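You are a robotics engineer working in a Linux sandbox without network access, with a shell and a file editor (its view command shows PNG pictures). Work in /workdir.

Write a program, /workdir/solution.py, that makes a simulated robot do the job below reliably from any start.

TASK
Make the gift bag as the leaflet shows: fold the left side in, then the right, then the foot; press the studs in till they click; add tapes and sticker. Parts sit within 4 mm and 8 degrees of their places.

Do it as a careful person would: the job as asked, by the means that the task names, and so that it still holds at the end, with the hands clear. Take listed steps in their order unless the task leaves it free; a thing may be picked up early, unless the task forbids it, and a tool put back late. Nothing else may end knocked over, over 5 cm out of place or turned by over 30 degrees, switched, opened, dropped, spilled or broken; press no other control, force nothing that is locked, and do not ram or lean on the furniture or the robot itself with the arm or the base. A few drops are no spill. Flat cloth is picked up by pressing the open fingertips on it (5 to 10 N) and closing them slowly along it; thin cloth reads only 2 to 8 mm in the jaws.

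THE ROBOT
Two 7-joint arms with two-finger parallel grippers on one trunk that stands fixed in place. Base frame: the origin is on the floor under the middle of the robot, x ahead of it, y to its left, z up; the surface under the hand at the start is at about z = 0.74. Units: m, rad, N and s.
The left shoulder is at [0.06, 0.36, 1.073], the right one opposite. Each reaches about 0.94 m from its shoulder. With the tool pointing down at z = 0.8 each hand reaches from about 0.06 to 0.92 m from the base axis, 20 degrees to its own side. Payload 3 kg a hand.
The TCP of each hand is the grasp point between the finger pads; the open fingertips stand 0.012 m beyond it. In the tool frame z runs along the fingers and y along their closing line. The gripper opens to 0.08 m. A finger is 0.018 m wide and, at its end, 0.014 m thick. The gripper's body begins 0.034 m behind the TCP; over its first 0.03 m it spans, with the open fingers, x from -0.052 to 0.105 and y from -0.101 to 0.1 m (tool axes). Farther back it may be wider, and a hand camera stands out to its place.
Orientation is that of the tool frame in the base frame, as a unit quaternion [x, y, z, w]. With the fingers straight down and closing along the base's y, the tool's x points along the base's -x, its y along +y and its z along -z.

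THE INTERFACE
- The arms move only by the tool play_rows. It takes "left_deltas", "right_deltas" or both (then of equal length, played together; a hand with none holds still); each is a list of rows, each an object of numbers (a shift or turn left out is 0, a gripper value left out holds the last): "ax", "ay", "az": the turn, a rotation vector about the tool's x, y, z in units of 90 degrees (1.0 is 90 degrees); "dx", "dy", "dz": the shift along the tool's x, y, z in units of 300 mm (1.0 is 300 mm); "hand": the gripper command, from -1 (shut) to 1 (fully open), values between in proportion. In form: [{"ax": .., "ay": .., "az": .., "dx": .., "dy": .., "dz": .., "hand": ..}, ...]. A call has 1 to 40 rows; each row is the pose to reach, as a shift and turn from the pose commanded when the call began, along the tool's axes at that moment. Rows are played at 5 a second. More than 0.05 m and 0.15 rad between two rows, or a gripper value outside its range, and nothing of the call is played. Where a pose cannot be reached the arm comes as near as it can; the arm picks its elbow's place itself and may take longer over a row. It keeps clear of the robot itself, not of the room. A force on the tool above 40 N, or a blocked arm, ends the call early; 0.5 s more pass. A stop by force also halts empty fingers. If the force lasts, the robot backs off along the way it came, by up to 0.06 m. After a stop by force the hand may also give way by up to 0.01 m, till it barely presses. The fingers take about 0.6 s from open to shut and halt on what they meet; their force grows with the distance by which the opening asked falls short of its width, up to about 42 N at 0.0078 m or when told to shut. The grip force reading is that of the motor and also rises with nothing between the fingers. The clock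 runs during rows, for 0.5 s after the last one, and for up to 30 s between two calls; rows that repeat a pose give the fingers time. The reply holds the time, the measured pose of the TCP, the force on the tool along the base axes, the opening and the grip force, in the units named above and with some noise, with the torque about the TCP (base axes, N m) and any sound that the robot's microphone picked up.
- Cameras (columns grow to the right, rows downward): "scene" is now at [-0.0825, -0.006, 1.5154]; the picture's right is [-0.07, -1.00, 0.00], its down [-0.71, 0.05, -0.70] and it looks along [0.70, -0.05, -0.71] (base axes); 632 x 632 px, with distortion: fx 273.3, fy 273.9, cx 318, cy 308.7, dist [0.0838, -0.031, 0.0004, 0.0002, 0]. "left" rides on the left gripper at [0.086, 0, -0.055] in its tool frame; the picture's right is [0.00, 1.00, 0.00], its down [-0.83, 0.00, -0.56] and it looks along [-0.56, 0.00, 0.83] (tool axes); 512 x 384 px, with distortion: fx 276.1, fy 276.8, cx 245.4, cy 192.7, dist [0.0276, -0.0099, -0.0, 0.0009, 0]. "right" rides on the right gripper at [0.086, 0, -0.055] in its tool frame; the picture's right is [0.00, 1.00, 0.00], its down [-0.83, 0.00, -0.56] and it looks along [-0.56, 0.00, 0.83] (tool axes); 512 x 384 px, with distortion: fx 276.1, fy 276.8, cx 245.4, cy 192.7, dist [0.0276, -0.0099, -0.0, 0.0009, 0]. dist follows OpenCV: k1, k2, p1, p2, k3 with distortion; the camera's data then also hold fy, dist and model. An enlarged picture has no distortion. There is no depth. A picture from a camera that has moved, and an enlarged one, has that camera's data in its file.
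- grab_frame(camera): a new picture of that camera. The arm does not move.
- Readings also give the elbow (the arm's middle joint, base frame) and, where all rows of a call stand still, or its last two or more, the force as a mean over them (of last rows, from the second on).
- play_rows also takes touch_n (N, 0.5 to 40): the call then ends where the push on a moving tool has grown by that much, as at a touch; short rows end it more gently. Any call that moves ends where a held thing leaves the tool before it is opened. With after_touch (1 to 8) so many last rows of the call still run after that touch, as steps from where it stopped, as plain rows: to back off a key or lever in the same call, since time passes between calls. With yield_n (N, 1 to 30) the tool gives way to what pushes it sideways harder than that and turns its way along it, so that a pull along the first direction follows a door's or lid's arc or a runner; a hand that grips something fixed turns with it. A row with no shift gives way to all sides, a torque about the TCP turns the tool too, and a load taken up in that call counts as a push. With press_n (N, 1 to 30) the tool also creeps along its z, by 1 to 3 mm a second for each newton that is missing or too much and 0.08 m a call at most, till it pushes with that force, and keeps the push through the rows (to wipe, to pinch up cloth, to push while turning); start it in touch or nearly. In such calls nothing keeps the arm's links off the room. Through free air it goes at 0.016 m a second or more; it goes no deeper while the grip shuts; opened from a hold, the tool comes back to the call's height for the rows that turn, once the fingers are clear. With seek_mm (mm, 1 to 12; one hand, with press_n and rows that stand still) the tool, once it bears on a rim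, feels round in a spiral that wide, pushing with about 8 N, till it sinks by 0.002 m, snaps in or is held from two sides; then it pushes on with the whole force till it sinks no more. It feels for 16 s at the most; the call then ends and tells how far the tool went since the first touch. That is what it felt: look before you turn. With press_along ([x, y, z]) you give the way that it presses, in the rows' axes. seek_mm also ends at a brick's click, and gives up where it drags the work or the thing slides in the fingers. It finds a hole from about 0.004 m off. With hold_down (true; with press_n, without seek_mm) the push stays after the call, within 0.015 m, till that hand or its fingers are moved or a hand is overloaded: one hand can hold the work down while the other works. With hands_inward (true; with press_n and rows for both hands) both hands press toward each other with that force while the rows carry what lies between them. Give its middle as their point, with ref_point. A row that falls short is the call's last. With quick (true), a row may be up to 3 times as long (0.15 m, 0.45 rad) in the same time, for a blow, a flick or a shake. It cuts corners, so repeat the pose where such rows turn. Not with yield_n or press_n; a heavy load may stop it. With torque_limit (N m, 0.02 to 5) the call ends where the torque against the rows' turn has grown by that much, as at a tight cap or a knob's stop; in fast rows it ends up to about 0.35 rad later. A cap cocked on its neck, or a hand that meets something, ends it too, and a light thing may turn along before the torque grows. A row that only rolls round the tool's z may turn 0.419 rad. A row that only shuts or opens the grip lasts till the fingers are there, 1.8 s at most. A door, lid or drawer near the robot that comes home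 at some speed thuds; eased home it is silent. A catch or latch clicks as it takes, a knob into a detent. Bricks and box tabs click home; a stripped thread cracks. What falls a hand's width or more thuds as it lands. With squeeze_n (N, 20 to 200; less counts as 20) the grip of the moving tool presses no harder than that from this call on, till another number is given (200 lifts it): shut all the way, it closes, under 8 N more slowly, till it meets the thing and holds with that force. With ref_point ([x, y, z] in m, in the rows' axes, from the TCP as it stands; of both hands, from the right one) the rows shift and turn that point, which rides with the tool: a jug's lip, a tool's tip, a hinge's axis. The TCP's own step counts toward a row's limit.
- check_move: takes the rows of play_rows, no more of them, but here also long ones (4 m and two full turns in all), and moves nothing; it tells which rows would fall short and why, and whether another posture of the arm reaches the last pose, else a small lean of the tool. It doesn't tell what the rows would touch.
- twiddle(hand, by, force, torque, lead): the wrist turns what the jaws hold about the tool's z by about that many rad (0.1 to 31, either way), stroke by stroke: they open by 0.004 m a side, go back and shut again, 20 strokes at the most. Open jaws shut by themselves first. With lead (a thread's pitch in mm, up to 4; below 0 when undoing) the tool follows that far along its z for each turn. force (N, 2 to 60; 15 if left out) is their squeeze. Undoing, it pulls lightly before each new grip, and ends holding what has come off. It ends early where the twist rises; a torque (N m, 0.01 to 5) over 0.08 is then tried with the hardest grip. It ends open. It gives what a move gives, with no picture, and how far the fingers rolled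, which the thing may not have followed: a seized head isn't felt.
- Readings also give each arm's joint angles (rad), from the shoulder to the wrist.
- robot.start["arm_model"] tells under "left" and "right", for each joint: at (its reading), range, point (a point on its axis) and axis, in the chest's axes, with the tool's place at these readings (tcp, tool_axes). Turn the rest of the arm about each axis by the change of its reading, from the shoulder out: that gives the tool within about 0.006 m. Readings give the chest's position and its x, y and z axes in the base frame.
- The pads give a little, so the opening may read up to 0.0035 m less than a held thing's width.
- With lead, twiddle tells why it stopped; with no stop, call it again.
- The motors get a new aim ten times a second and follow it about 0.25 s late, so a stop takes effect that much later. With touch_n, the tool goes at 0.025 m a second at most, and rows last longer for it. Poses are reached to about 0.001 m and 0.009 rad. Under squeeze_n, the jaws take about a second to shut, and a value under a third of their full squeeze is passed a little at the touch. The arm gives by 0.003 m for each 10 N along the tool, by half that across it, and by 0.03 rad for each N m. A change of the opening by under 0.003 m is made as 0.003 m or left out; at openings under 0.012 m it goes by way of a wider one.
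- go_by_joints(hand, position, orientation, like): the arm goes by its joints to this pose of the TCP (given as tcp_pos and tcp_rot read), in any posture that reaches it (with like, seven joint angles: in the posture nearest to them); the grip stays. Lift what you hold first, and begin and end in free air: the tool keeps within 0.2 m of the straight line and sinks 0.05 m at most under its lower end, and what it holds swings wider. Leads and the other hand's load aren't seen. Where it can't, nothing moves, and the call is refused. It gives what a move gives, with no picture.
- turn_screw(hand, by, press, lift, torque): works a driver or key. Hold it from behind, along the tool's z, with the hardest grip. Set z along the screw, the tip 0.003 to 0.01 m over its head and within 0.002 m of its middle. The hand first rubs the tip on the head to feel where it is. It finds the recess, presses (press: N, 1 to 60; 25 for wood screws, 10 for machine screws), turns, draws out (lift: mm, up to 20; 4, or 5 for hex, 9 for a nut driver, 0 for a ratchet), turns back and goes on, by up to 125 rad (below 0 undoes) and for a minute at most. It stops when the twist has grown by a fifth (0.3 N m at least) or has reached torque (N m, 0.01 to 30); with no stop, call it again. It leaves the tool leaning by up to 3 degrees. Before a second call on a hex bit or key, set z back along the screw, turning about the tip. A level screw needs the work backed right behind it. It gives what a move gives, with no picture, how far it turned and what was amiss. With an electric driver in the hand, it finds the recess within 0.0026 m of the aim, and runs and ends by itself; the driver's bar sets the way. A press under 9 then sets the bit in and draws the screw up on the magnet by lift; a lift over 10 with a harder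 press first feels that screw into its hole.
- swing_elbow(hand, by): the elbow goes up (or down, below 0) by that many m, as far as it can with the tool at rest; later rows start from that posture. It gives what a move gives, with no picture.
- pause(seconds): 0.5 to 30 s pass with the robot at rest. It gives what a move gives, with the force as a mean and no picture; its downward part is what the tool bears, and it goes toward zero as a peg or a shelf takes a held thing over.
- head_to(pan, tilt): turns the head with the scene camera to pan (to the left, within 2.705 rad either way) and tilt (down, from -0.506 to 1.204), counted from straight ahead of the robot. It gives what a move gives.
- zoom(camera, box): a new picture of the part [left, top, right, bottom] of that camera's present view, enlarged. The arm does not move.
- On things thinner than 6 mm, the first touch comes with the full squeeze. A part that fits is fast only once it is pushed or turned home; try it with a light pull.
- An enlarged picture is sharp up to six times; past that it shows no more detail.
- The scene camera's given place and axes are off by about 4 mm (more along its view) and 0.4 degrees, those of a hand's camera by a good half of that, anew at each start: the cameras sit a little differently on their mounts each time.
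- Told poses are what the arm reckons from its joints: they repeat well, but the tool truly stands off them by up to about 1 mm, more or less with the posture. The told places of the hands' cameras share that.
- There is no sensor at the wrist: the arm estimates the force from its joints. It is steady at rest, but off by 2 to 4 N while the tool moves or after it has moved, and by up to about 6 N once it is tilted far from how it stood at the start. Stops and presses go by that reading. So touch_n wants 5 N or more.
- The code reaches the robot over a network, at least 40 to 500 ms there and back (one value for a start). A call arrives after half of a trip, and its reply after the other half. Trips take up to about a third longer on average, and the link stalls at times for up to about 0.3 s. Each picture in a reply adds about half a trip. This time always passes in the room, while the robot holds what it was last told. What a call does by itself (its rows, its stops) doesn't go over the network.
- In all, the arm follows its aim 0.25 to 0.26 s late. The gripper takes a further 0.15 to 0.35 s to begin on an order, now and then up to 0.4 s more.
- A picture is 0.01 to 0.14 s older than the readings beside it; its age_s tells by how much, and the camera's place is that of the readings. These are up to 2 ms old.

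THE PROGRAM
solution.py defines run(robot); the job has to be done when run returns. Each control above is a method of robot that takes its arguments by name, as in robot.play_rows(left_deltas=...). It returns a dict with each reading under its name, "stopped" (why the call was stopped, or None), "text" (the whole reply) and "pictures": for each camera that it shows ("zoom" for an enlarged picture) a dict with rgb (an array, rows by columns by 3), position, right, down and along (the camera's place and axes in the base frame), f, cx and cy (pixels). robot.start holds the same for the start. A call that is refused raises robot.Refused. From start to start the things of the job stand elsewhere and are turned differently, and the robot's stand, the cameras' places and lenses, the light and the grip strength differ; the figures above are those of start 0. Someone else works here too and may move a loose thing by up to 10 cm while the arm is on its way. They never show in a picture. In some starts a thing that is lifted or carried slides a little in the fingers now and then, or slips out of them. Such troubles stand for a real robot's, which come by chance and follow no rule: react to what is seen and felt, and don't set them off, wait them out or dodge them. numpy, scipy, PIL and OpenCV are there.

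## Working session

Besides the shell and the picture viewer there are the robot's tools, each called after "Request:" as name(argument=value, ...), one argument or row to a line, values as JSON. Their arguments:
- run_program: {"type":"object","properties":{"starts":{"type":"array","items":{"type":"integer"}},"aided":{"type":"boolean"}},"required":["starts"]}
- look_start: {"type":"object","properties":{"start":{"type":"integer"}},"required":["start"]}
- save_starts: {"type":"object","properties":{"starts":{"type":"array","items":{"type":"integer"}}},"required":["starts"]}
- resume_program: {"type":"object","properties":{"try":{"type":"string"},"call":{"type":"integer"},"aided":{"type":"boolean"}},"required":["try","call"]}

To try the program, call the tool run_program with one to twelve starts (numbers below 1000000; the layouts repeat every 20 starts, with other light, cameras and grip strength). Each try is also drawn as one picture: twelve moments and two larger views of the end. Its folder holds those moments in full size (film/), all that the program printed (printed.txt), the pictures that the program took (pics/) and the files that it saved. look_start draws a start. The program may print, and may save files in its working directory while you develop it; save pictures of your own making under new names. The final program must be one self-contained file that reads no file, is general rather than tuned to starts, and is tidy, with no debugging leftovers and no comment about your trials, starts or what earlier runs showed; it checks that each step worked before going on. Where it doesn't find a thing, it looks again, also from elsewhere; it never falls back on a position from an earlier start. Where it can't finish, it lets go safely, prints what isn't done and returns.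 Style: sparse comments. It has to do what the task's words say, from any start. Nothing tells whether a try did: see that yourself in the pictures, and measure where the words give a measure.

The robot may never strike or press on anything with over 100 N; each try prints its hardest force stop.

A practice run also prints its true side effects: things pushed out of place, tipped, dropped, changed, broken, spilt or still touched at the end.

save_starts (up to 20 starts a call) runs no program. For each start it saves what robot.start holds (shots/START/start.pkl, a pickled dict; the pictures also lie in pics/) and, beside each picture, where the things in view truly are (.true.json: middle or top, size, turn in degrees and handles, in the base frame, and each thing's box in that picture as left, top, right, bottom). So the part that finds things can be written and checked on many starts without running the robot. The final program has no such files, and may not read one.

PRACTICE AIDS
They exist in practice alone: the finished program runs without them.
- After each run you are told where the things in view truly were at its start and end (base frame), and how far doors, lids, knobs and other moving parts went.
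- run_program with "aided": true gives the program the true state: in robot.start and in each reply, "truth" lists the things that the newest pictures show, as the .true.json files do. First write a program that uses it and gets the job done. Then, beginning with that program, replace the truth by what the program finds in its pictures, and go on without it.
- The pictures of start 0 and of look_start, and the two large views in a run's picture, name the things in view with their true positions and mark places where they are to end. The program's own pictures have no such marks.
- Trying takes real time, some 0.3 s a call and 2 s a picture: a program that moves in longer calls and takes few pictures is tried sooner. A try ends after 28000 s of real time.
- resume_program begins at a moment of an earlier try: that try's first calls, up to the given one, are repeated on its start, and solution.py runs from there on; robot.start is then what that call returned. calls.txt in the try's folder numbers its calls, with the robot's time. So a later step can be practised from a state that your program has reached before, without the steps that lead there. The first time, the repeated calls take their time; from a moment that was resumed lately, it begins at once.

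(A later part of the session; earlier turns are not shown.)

```bash
cd /workdir && wc -l src/*.py && cat build.sh && ls
```

```text
  155 src/10_math.py
  185 src/20_view.py
  203 src/30_sheet.py
  143 src/35_parts.py
  211 src/40_arm.py
  220 src/50_table.py
  181 src/55_loose.py
  102 src/60_fold.py
   88 src/70_studs.py
  229 src/80_tapes.py
 1717 total
#!/bin/sh
# build.sh [extra dev files]: no argument = final program
cd /workdir; cat src/*.py "$@" > solution.py; python3 -c "import ast;ast.parse(open('solution.py').read())"; wc -l solution.py
build.sh
crop.py
dev
devlib.py
ed.py
fx.py
ins.py
lab.py
last.sh
lg.sh
mont.py
pic.py
picio.py
pics
py.sh
rel.py
resume.py
runs
shots
sm.sh
solution.py
src
st.sh
start0
t
tab.py
tab2.py
```

```bash
cd /workdir && cat src/10_math.py src/20_view.py src/30_sheet.py
```

```text
"""Gift bag: fold the three flaps, press in the studs, add the tapes and the sticker."""
from contextlib import suppress
from functools import cached_property
from itertools import product

import cv2
import numpy as np
from scipy.spatial.transform import Rotation

X, Y, Z = np.eye(3)
NO_POINTS = np.zeros((0, 3))
rad, deg = np.radians, np.degrees

TABLE_Z = 0.74
WORK_AREA = np.array(list(product((0.22, 0.98), (-0.56, 0.52), [TABLE_Z])))

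# The bag's frame: u to the right, v from the foot to the mouth.
HALF_U, HALF_V = 0.08, 0.11
SIDE, FOOT, FOOT_TAPER = 0.092, 0.04, 0.006
LEFT_FLAP, RIGHT_FLAP, FOOT_FLAP = range(3)
FLAP_NAMES = ("left side", "right side", "foot")
HINGE_RISE = (0.0003, 0.001, 0.002)
OPEN_ANGLES = rad([20.0, 20.0, 32.0])
STUD_PLACES = ((0.0, -0.09), (-0.055, -0.09), (0.055, -0.09))
# Name, colour, length, width and place along v.
LABELS = (("first tape", "white", 0.06, 0.019, -0.035), ("second tape", "white", 0.06, 0.019, 0.08),
          ("sticker", "purple", 0.052, 0.03, 0.023))


class Trouble(Exception):
    """A step can't go on as planned."""


class OutOfReach(Trouble):
    """An arm fell short of a pose."""


def unit(v):
    return np.asarray(v, float) / (np.linalg.norm(v) + 1e-12)


def turn(vector):
    return Rotation.from_rotvec(vector).as_matrix()


def heading(angle):
    return np.array([np.cos(angle), np.sin(angle), 0.0])


def azimuth(v):
    return np.arctan2(v[1], v[0])


def apart(a, b):
    """The level distance between two points."""
    return np.hypot(*(a - b)[:2])


def wrap(angle, centre=0.0):
    return centre + (angle - centre + np.pi) % (2 * np.pi) - np.pi


def ramp(x, low, high):
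    return np.clip((x - low) / (high - low), 0.0, 1.0)


def nth(items, k):
    return items[min(k, len(items) - 1)]


def disc(size):
    return cv2.getStructuringElement(cv2.MORPH_ELLIPSE, (size, size))


def blobs(mask, least=1):
    """The pixels (column, row) of each connected patch, largest first."""
    count, labels, stats, _ = cv2.connectedComponentsWithStats(mask.astype(np.uint8))
    order = sorted(range(1, count), key=lambda k: -stats[k, 4])
    return [np.argwhere(labels == k)[:, ::-1].astype(float) for k in order if stats[k, 4] >= least]


def depth_in(polygon, points):
    """How far each point lies inside a convex polygon."""
    polygon = np.asarray(polygon)[:, :2]
    edges = np.roll(polygon, -1, axis=0) - polygon
    normals = np.c_[-edges[:, 1], edges[:, 0]] / (np.linalg.norm(edges, axis=1, keepdims=True) + 1e-12)
    if np.sum(normals * (polygon.mean(0) - polygon)) < 0:
        normals = -normals
    return (np.asarray(points)[..., :2] @ normals.T - np.sum(normals * polygon, axis=1)).min(-1)


def crossing(eyes, points, guess):
    """Where the lines from the eyes through the points meet; near the guess where they leave it open."""
    across = [np.eye(3) - np.outer(ray, ray) for ray in map(unit, np.subtract(points, eyes))] + [0.01 * np.eye(3)]
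    return np.linalg.solve(sum(across), sum(a @ point for a, point in zip(across, [*points, guess])))


def square(centre, half):
    return centre + half * np.vstack([X, Y, -X, -Y])


def solve(misses, x, width, rounds=5):
    """Robust least squares. Misses and unknowns come in units of their spread; misses beyond `width` count little."""
    for _ in range(rounds):
        miss = misses(x)
        slopes = np.array([misses(x + 1e-3 * step) - miss for step in np.eye(len(x))]) / 1e-3
        weighted = slopes / (1 + (miss / width) ** 2) ** 1.5
        x = x - np.linalg.solve(weighted @ slopes.T + np.eye(len(x)), weighted @ miss + x)
    return x


class Pose:
    """A place with three axes (columns). Adding a vector shifts it."""

    def __init__(self, at, axes):
        self.at, self.axes = np.array(at, float), np.array(axes, float)

    def __add__(self, shift):
        return Pose(self.at + shift, self.axes)

    def world(self, points):
        return self.at + np.asarray(points) @ self.axes.T

    def local(self, points):
        return (points - self.at) @ self.axes

    def turn_to(self, other):
        return Rotation.from_matrix(self.axes.T @ other.axes).as_rotvec()


class Box:
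    """A box between two corners in the axes of a pose."""

    def __init__(self, pose, low, high):
        self.pose, self.low, self.high = pose, np.minimum(low, high), np.maximum(low, high)

    def points(self, spacing=1.0):
        counts = np.ceil((self.high - self.low) / spacing).astype(int) + 1
        lattice = np.array(list(product(*map(np.linspace, self.low, self.high, counts))))
        return self.pose.world(lattice[np.any(np.isclose(lattice, self.low) | np.isclose(lattice, self.high), axis=1)])

    def gap(self, cloud):
        """The distance to the nearest point of a cloud; below zero where that lies inside."""
        beyond = np.abs(self.pose.local(cloud) - (self.high + self.low) / 2) - (self.high - self.low) / 2
        return (np.linalg.norm(np.maximum(beyond, 0), axis=1) + np.minimum(beyond.max(1), 0)).min(initial=1.0)

    def blocks(self, eye, points, margin=0.0):
        """Which points it hides from an eye."""
        start, rays = self.pose.local(eye), (points - eye) @ self.pose.axes + 1e-12
        ends = np.sort([(self.low - margin - start) / rays, (self.high + margin - start) / rays], axis=0)
        return np.maximum(ends[0].max(-1), 0.0) < np.minimum(ends[1].min(-1), 1.0)


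def clearance(boxes, cloud):
    return min(box.gap(cloud) for box in boxes)


# ---------------------------------------------------------------- pictures

def chroma(rgb):
    """Greenness and warmth; neither changes in a shadow."""
    r, g, b = np.moveaxis(np.log(rgb + 5.0), -1, 0)
    return np.stack([g - (r + b) / 2, (r - b) / 2], -1)


class View:
    """A picture with its camera. Colours are told relative to the table's, as likenesses from 0 to 1."""

    def __init__(self, picture, camera, mount, tint=None):
        self.camera = camera
        self.rgb = np.asarray(picture["rgb"], np.float32)
        self.told = Pose(picture["position"], np.c_[picture["right"], picture["down"], picture["along"]])
        self.focal = np.array([picture["f"], picture.get("fy", picture["f"])])
        self.centre = np.array([picture["cx"], picture["cy"]]) - 0.5
        self.dist = np.asarray(picture.get("dist", np.zeros(5)), float)
        self.set_mount(mount)
        smooth = cv2.GaussianBlur(self.rgb, (0, 0), 0.7)
        colour, value = chroma(smooth), smooth.max(-1)
        self.tint, level = self._table_colour(colour[::3, ::3], value[::3, ::3], tint)
        self.green, self.warm = np.moveaxis(colour - self.tint, -1, 0).astype(np.float32)
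        self.light = (value / level).astype(np.float32)
        self.hidden = np.zeros(value.shape, bool)

    @staticmethod
    def _table_colour(colour, value, tint):
        colour, value = colour[value > 40], value[value > 40]
        if tint is None:
            greenish = colour[(colour[:, 0] > 0.13) & (colour[:, 0] < 0.32) & (np.abs(colour[:, 1]) < 0.3)]
            tint = np.median(greenish, axis=0) if len(greenish) else np.array([0.2, 0.0])
        for _ in range(3):
            near = np.linalg.norm(colour - tint, axis=1) < 0.05
            if near.sum() <= 0.03 * len(near):
                return tint, 0.6 * np.percentile(value, 80) if len(value) else 100.0
            tint = np.median(colour[near], axis=0)
        return tint, np.median(value[near])

    @cached_property
    def foreign(self):
        return ramp(np.hypot(np.minimum(self.green, 0.6 * self.green), 1.2 * self.warm), 0.06, 0.13)

    @cached_property
    def paper(self):
        return self.foreign * ramp(self.light, 0.3, 0.5)

    @cached_property
    def vivid(self):
        vivid = self.paper * ramp(np.hypot(self.green + 0.16, self.warm - 0.03), 0.15, 0.25)
        return cv2.morphologyEx(vivid, cv2.MORPH_CLOSE, disc(3))

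    @cached_property
    def white(self):
        return np.maximum(self.foreign - self.vivid, 0) * ramp(self.light, 0.6, 0.9)

    @cached_property
    def purple(self):
        return ramp(-self.green, 0.25, 0.4) * ramp(0.1 * -self.green - self.warm, 0.0, 0.08)

    @cached_property
    def strip(self):
        """White, purple or a blend of the two, in any light."""
        blend = ramp(-self.green, 0.16, 0.8)
        off = np.hypot(self.green + 0.16 + 0.64 * blend, self.warm - 0.04 + 0.28 * blend)
        return cv2.morphologyEx(1 - ramp(off, 0.13, 0.21), cv2.MORPH_OPEN, disc(5))

    @cached_property
    def wood(self):
        return ramp(self.warm, 0.12, 0.2) * ramp(0.2 - np.abs(self.green + 0.04), 0.0, 0.06)

    @cached_property
    def gold(self):
        return ramp(self.warm + 0.3 * self.green, 0.4, 0.56) * ramp(self.light, 0.15, 0.3)

    def set_mount(self, mount):
        self.eye = Pose(self.told.world(mount[:3]), self.told.axes @ turn(mount[3:]))

    def project(self, points):
        q = self.eye.local(points)
        x, y = np.clip(np.moveaxis(q[..., :2] / np.maximum(q[..., 2:], 1e-3), -1, 0), -1.7, 1.7)
        k1, k2, p1, p2, k3 = self.dist
        r2 = np.minimum(x * x + y * y, 2.9)
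        gain = 1 + r2 * (k1 + r2 * (k2 + r2 * k3))
        return self.centre + self.focal * np.stack([x * gain + 2 * p1 * x * y + p2 * (r2 + 2 * x * x),
                                                    y * gain + 2 * p2 * x * y + p1 * (r2 + 2 * y * y)], -1)

    def rays(self, pixels):
        flat = ((np.reshape(pixels, (-1, 1, 2)) - self.centre) / self.focal).astype(np.float64)
        flat = cv2.undistortPoints(flat, np.eye(3), self.dist)[:, 0]
        return np.c_[flat, np.ones(len(flat))] @ self.eye.axes.T

    def meet(self, rays, z):
        """Where rays from the camera meet a level."""
        return self.eye.at + rays * ((z - self.eye.at[2]) / np.minimum(rays[:, 2:], -1e-3))

    def scale(self, point):
        """Pixels to the metre at a point."""
        return self.focal[0] / max(self.eye.local(point)[2], 1e-3)

    def shows(self, pixels, margin=3):
        size = np.array(self.hidden.shape[::-1]) - 1
        columns, rows = np.clip(np.round(pixels), 0, size).astype(int).T
        return np.all((pixels >= margin) & (pixels <= size - margin), axis=-1) & ~self.hidden[rows, columns]

    @staticmethod
    def sample(image, pixels):
        pixels = pixels.astype(np.float32)
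        return cv2.remap(image.astype(np.float32), pixels[..., 0], pixels[..., 1], cv2.INTER_LINEAR)

    def cover(self, solids, grow=0):
        """The pixels that convex solids, each given by points, cover."""
        mask = np.zeros(self.hidden.shape, np.uint8)
        for points in solids:
            points = points[self.eye.local(points)[:, 2] > 0.02]
            if len(points) > 2:
                cv2.fillConvexPoly(mask, cv2.convexHull(np.round(self.project(points) * 8).astype(np.int32)), 1, shift=3)
        return cv2.dilate(mask, disc(2 * grow + 1)) > 0

    def normals(self, points, ahead, middles):
        """The pixels of points on outlines, and the normals there that lead away from the middles."""
        pixels = self.project(points)
        normals = (self.project(ahead) - pixels)[:, ::-1] * (1, -1)
        normals /= np.linalg.norm(normals, axis=1, keepdims=True) + 1e-9
        return pixels, normals * np.where(np.sum(normals * (pixels - self.project(middles)), axis=1) < 0, -1, 1)[:, None]

    def edges(self, likeness, pixels, normals, reach):
        """Seeks along each outward normal for where `likeness` ends. Gives the spots and which were found."""
        steps = np.arange(-2 * int(reach) - 8, 2 * int(reach) + 9) / 2
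        lines = pixels[:, None] + normals[:, None] * steps[:, None]
        sideways = normals[:, None, ::-1] * (1, -1)
        like = sum(self.sample(likeness, lines + k * sideways) for k in (-1, 0, 1)) / 3
        rgb = sum(self.sample(self.rgb, lines + k * sideways) ** 2.2 for k in (-1, 0, 1)) / 3e3
        n = len(steps) - 16
        contrast = sum(like[:, k:k + n] - like[:, 16 - k:16 - k + n] for k in range(7)) / 7
        best = np.argmax(contrast - 0.15 * np.abs(steps[8:-8]) / reach, axis=1)
        rows = np.arange(len(pixels))
        window = rgb[rows[:, None], best[:, None] + np.arange(17)]
        step = window[:, 13:].mean(1) - window[:, :4].mean(1)
        slope = np.maximum(np.einsum("nkc,nc->nk", np.diff(window[:, 2:15], axis=1), step), 0) ** 2 + 1e-6
        offset = steps[best + 8] + slope @ (np.arange(12) - 5.5) / slope.sum(1) / 2
        found = pixels + normals * offset[:, None]
        return found, (contrast[rows, best] > 0.55) & (np.abs(offset) < reach)

    def edge_miss(self, likeness, points, out):
        """How far beyond some points, in a level direction, the edge of `likeness` runs."""
        miss = 0.0
        for _ in range(2):
            moved = points + out * miss
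            pixels, normals = self.normals(moved, moved + 0.001 * np.cross(Z, out), moved - 0.005 * out)
            found, good = self.edges(likeness, pixels, normals, 0.008 * self.scale(moved[0]))
            if good.sum() > 4:
                miss += np.median((self.meet(self.rays(found), moved[0, 2]) - moved)[good] @ out)
        return miss

    def match(self, likeness, solids, centre, yaws, span, cell):
        """Slides the silhouette of some solids over the level of `centre`. Gives (score, place, yaw), best first."""
        shadows = [[(self.meet(centre + points @ turn(Z * yaw).T - self.eye.at, centre[2]) - centre)[:, :2] / cell
                    for points in solids] for yaw in yaws]
        half, slide = int(max(np.abs(part).max() for shadow in shadows for part in shadow)) + 6, int(span / cell)
        steps = np.arange(-half - slide, half + slide + 1) * cell
        pixels = self.project(centre + X * steps[None, :, None] + Y * steps[:, None, None])
        like, fits = self.sample(likeness * ~self.hidden, pixels), self.sample((2 * likeness - 1) * ~self.hidden, pixels)
        found = []
        for yaw, shadow in zip(yaws, shadows):
            inner = np.zeros((2 * half + 1,) * 2, np.uint8)
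            for part in shadow:
                cv2.fillConvexPoly(inner, cv2.convexHull(np.round((part + half) * 8).astype(np.int32)), 1, shift=3)
            outer, rim = cv2.dilate(inner, disc(9)) - inner, inner - cv2.erode(inner, disc(9))
            scores = (cv2.matchTemplate(fits, np.float32(inner / inner.sum() + rim / rim.sum()) / 2, cv2.TM_CCORR)
                      - cv2.matchTemplate(like, np.float32(outer / outer.sum()), cv2.TM_CCORR))
            _, score, _, spot = cv2.minMaxLoc(scores)
            found.append((score, centre + np.r_[np.array(spot) - slide, 0] * cell, yaw))
        return sorted(found, key=lambda item: -item[0])

    def find(self, likeness, solids, centre, yaw, span, swing, cell):
        """Matches coarsely, then finely. Gives the score and the pose."""
        for coarse in (3, 1):
            step = np.clip(1.5 * coarse * cell / np.abs(np.vstack(solids)[:, :2]).max(), 0.01, 0.15)
            yaws = yaw + step * np.arange(-round(swing / step), round(swing / step) + 1)
            score, centre, yaw = self.match(likeness, solids, centre, yaws, span, coarse * cell)[0]
            span, swing = 16 * cell, 2 * step
        return score, Pose(centre, turn(Z * yaw))


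# ---------------------------------------------------------------- the sheet

class Sheet:
    """The panel's middle (top face), its yaw and the three flaps' angles."""

    PANEL = np.array([(-HALF_U, -HALF_V), (HALF_U, -HALF_V), (HALF_U, HALF_V), (-HALF_U, HALF_V)])
    WING = np.array([(0, 0.0023 - HALF_V), (SIDE, 0.0023 - HALF_V), (SIDE, HALF_V), (0, HALF_V)])
    TAPERED = np.array([(0, -HALF_U), (FOOT, FOOT_TAPER - HALF_U), (FOOT, HALF_U - FOOT_TAPER), (0, HALF_U)])
    OUTLINES = (WING * (1, -1), WING, TAPERED, PANEL)

    def __init__(self, state):
        self.state = np.array(state, float)
        self.centre, self.yaw, self.angles = self.state[:3], self.state[3], self.state[4:]
        self.u, self.v = heading(self.yaw), heading(self.yaw + np.pi / 2)

    def at(self, u, v, height=0.0):
        return self.centre + self.u * u + self.v * v + Z * height

    def local(self, points):
        return (points - self.centre) @ np.c_[self.u, self.v, Z]

    def moved(self, centre, yaw):
        return Sheet(np.r_[centre, yaw, self.angles])

    def bent(self, flap, angle):
        state = self.state.copy()
        state[4 + flap] = angle
        return Sheet(state)

    def hinge(self, flap):
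        """The middle of a flap's fold line and the level direction in which the open flap points."""
        out = (-self.u, self.u, -self.v)[flap]
        return self.centre + out * (HALF_V if flap == FOOT_FLAP else HALF_U) + Z * HINGE_RISE[flap], out

    def frames(self):
        """Origin and axes of the left, right and foot flap and of the panel; the last axis leaves the inner face."""
        frames = []
        for flap, angle in enumerate(self.angles):
            origin, out = self.hinge(flap)
            normal = Z * np.cos(angle) - out * np.sin(angle)
            frames.append([origin - HINGE_RISE[flap] * normal, out * np.cos(angle) + Z * np.sin(angle),
                           (-out[1], out[0], 0.0), normal])
        return np.array(frames + [[self.centre, self.u, self.v, Z]])

    def points(self, faces, spots):
        frames = self.frames()[faces]
        return frames[..., 0, :] + frames[..., 1, :] * spots[..., :1] + frames[..., 2, :] * spots[..., 1:]

    def faces(self):
        return [self.points(k, outline) for k, outline in enumerate(self.OUTLINES)]

    def boxes(self):
        return [Box(Pose(frame[0], frame[1:].T), np.r_[outline.min(0), 0], np.r_[outline.max(0), 0])
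                for frame, outline in zip(self.frames(), self.OUTLINES)]

    def blocks(self, eye, rays):
        """Which rays from an eye meet the sheet."""
        met = np.zeros(len(rays), bool)
        for frame, outline in zip(self.frames(), self.OUTLINES):
            start, ways = (eye - frame[0]) @ frame[1:].T, rays @ frame[1:].T
            met |= depth_in(outline, start - ways * start[2] / (ways[:, 2:] + 1e-12)) > 0
        return met

    def agreement(self, view):
        """The area (m2) in which the view shows the pale inside or the vivid print as this state would."""
        faces, frames = self.faces(), self.frames()
        gain = np.zeros(view.hidden.shape, np.float32)
        for k in (3, 0, 1, 2):
            inner = (view.eye.at - frames[k, 0]) @ frames[k, 3] > 0
            mask = view.cover([faces[k]]) & ~view.hidden
            gain[mask] = 2 * view.paper[mask] - view.vivid[mask] - 1 if inner else 2 * view.vivid[mask] - 1
        return gain.sum() / view.scale(self.centre) ** 2

    def outline(self, view, reach):
        """Finds the silhouette in a view: faces, spots on them, normals and pixels, and how many were sought."""
        faces, spots, ahead = [], [], []
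        for k, corners in enumerate(self.OUTLINES):
            for a, b in zip(corners, np.roll(corners, -1, axis=0)):
                for s in np.arange(0.004, np.linalg.norm(b - a) - 0.003, 0.004):
                    faces.append(k)
                    spots.append(a + unit(b - a) * s)
                    ahead.append(a + unit(b - a) * (s + 0.001))
        faces, spots, corners = np.array(faces), np.array(spots), np.array(self.faces())
        pixels, normals = view.normals(self.points(faces, spots), self.points(faces, np.array(ahead)), corners.mean(1)[faces])
        scale = view.scale(self.centre)
        keep = view.shows(pixels, 6) & view.shows(pixels + 3 * normals, 3)
        for gap in (0.3, 2.0, 2.0 + 0.003 * scale):
            keep &= ~self.blocks(view.eye.at, view.rays(pixels + normals * gap))
        faces, spots, pixels, normals = faces[keep], spots[keep], pixels[keep], normals[keep]
        if not keep.any():
            return faces, spots, normals, pixels, 0
        found, good = view.edges(view.paper, pixels, normals, max(reach * scale, 2.5))
        good &= view.shows(found, 5)
        return faces[good], spots[good], normals[good], found[good], len(good)


def outline_misses(view, sheet, marks, shift=0.0):
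    faces, spots, normals, found, _ = marks
    return np.sum((view.project(sheet.points(faces, spots) + shift) - found) * normals, axis=1) / view.scale(sheet.centre)


def fit_sheet(views, sheet, reaches=(0.012, 0.005, 0.0025)):
    """Fits the sheet's silhouette to the views. Gives the sheet and the share of its outline that was seen."""
    prior, scaled = sheet.state, np.zeros(7)
    slack = np.r_[0.01, 0.01, 0.0001, 0.1, 0.06, 0.06, 0.08]

    def misses(scaled):
        return np.concatenate([outline_misses(view, Sheet(prior + scaled * slack), mark) for view, mark in zip(views, marks)])

    for reach in reaches:
        marks = [Sheet(prior + scaled * slack).outline(view, reach) for view in views]
        if sum(len(mark[0]) for mark in marks) < 15:
            return sheet, 0.0
        scaled = solve(lambda x: misses(x) / 0.0015, scaled, reach / 0.006)
    state = prior + scaled * slack
    state[4:] = np.clip(state[4:], 0.0, np.pi)
    return Sheet(state), np.sum(np.abs(misses(scaled)) < 0.0013) / sum(mark[4] for mark in marks)


def read_angle(views, sheet, flap):
    """The sheet with that flap at the angle which the views agree with best."""
    trials = [sheet.bent(flap, angle) for angle in rad(np.r_[10:130:10, 130:181:4])]
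    return max(trials, key=lambda trial: sum(trial.agreement(view) for view in views))


def foot_angle(views, sheet):
    """The angle at which two views show the same print on the foot's outer face, or None."""
    spots = np.array(list(product(np.linspace(0.012, FOOT - 0.003, 14), np.linspace(-0.07, 0.07, 80))))

    def likeness(angle):
        points = sheet.bent(FOOT_FLAP, angle).points(FOOT_FLAP, spots)
        prints = [view.sample(np.dstack([view.green, view.warm]), view.project(points)[None])[0] for view in views]
        return unit((prints[0] - prints[0].mean(0)).ravel()) @ unit((prints[1] - prints[1].mean(0)).ravel())

    angle = max(rad(np.arange(80, 181, 2)), key=likeness)
    return angle if likeness(angle) > 0.6 else None


def find_sheet(view, guesses, span, swing):
    """Looks for the sheet round some guesses. Gives it with the share of its outline that was seen."""
    found = []
    for guess in guesses:
        solids = guess.moved(np.zeros(3), 0.0).faces()
        matches = view.match(view.paper, solids, guess.centre, guess.yaw + np.arange(-swing, swing + 0.01, 0.08), span, 0.005)
        _, centre, yaw = matches[0]
        _, centre, yaw = view.match(view.paper, solids, centre, yaw + np.linspace(-0.09, 0.09, 7), 0.03, 0.003)[0]
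        found.append(fit_sheet([view], guess.moved(centre, yaw)))
    return max(found, key=lambda item: item[0].agreement(view) + 0.01 * item[1])


# ---------------------------------------------------------------- the cameras' seats

CAMERA = Pose((0.086, 0, -0.055), np.c_[(0, 1, 0), (-0.8265, 0, -0.5629), (-0.5629, 0, 0.8265)])
HAND_SLACK = (0.002, 0.002, 0.003, 0.004, 0.004, 0.004)
HEAD_SLACK = (0.004, 0.004, 0.012, 0.007, 0.007, 0.007)
# Edges of a wide open finger's pad that its camera sees, in the tool's axes.
PAD_EDGES = np.array([[(8.32, 41.53, 9.13), (8.7, 49.73, 8.97)], [(8.7, 49.73, 8.97), (8.99, 49.63, -7.98)],
                      [(8.03, 47.64, -7.51), (-8.09, 48.13, -7.05)], [(-8.09, 48.13, -7.05), (-8.33, 41.06, -6.68)]]) / 1000


def pad_marks(view, reach):
    """Points on the finger pads' outlines, with their normals and the pixels where they were found."""
    edges = view.told.world(CAMERA.local(np.stack([PAD_EDGES, PAD_EDGES * (1, -1, 1)])))
    starts, ends = edges[:, :, :1], edges[:, :, 1:]
    points = (starts + (ends - starts) * np.linspace(0.22, 0.78, 5)[:, None]).reshape(-1, 3)
    middles = np.repeat(edges.mean((1, 2)), 20, axis=0)
    pixels, normals = view.normals(points, np.repeat(ends.reshape(-1, 3), 5, axis=0), middles)
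    level = np.median(view.sample(view.light, view.project(0.7 * middles + 0.3 * points)[None]))
    found, good = view.edges(1 - ramp(view.light / max(level, 0.02), 1.3, 1.7), pixels, normals, reach)
    return points[good], normals[good], found[good]


def fit_mounts(views, sheet):
    """Finds how each camera sits, from the sheet's outline and the open fingers. Gives mounts, sheet and shares."""
    cameras = sorted({view.camera for view in views})
    slack = np.concatenate([(0.01, 0.01, 0.003, 0.1, 0.06, 0.06, 0.08)] + [np.full(3 * len(views), 0.0005)]
                           + [HEAD_SLACK if name == "scene" else HAND_SLACK for name in cameras])

    def apply(scaled):
        x = scaled * slack
        mounts = dict(zip(cameras, x[7 + 3 * len(views):].reshape(-1, 6)))
        for view in views:
            view.set_mount(mounts[view.camera])
        return mounts, Sheet(sheet.state + x[:7]), x[7:7 + 3 * len(views)].reshape(-1, 3)

    def misses(scaled):
        _, trial, shifts = apply(scaled)
        return np.concatenate(
            [outline_misses(view, trial, mark, shift) / 0.0009 for view, mark, shift in zip(views, marks, shifts)]
            + [np.sum((view.project(points) - found) * normals, axis=1) / 0.7 for view, (points, normals, found) in pads])

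    scaled = np.zeros(len(slack))
    for reach, pad_reach, width in ((0.016, 0, 6.0), (0.007, 0, 2.0), (0.004, 9, 4.0), (0.003, 3, 1.0)):
        _, fitted, _ = apply(scaled)
        marks = [fitted.outline(view, reach) for view in views]
        pads = [(view, pad_marks(view, pad_reach)) for view in views if pad_reach and view.camera != "scene"]
        scaled = solve(misses, scaled, width, 3)
    mounts, fitted, shifts = apply(scaled)
    shares = [np.sum(np.abs(outline_misses(view, fitted, mark, shift)) < 0.0013) / max(mark[4], 1)
              for view, mark, shift in zip(views, marks, shifts)]
    return mounts, fitted, shares
```

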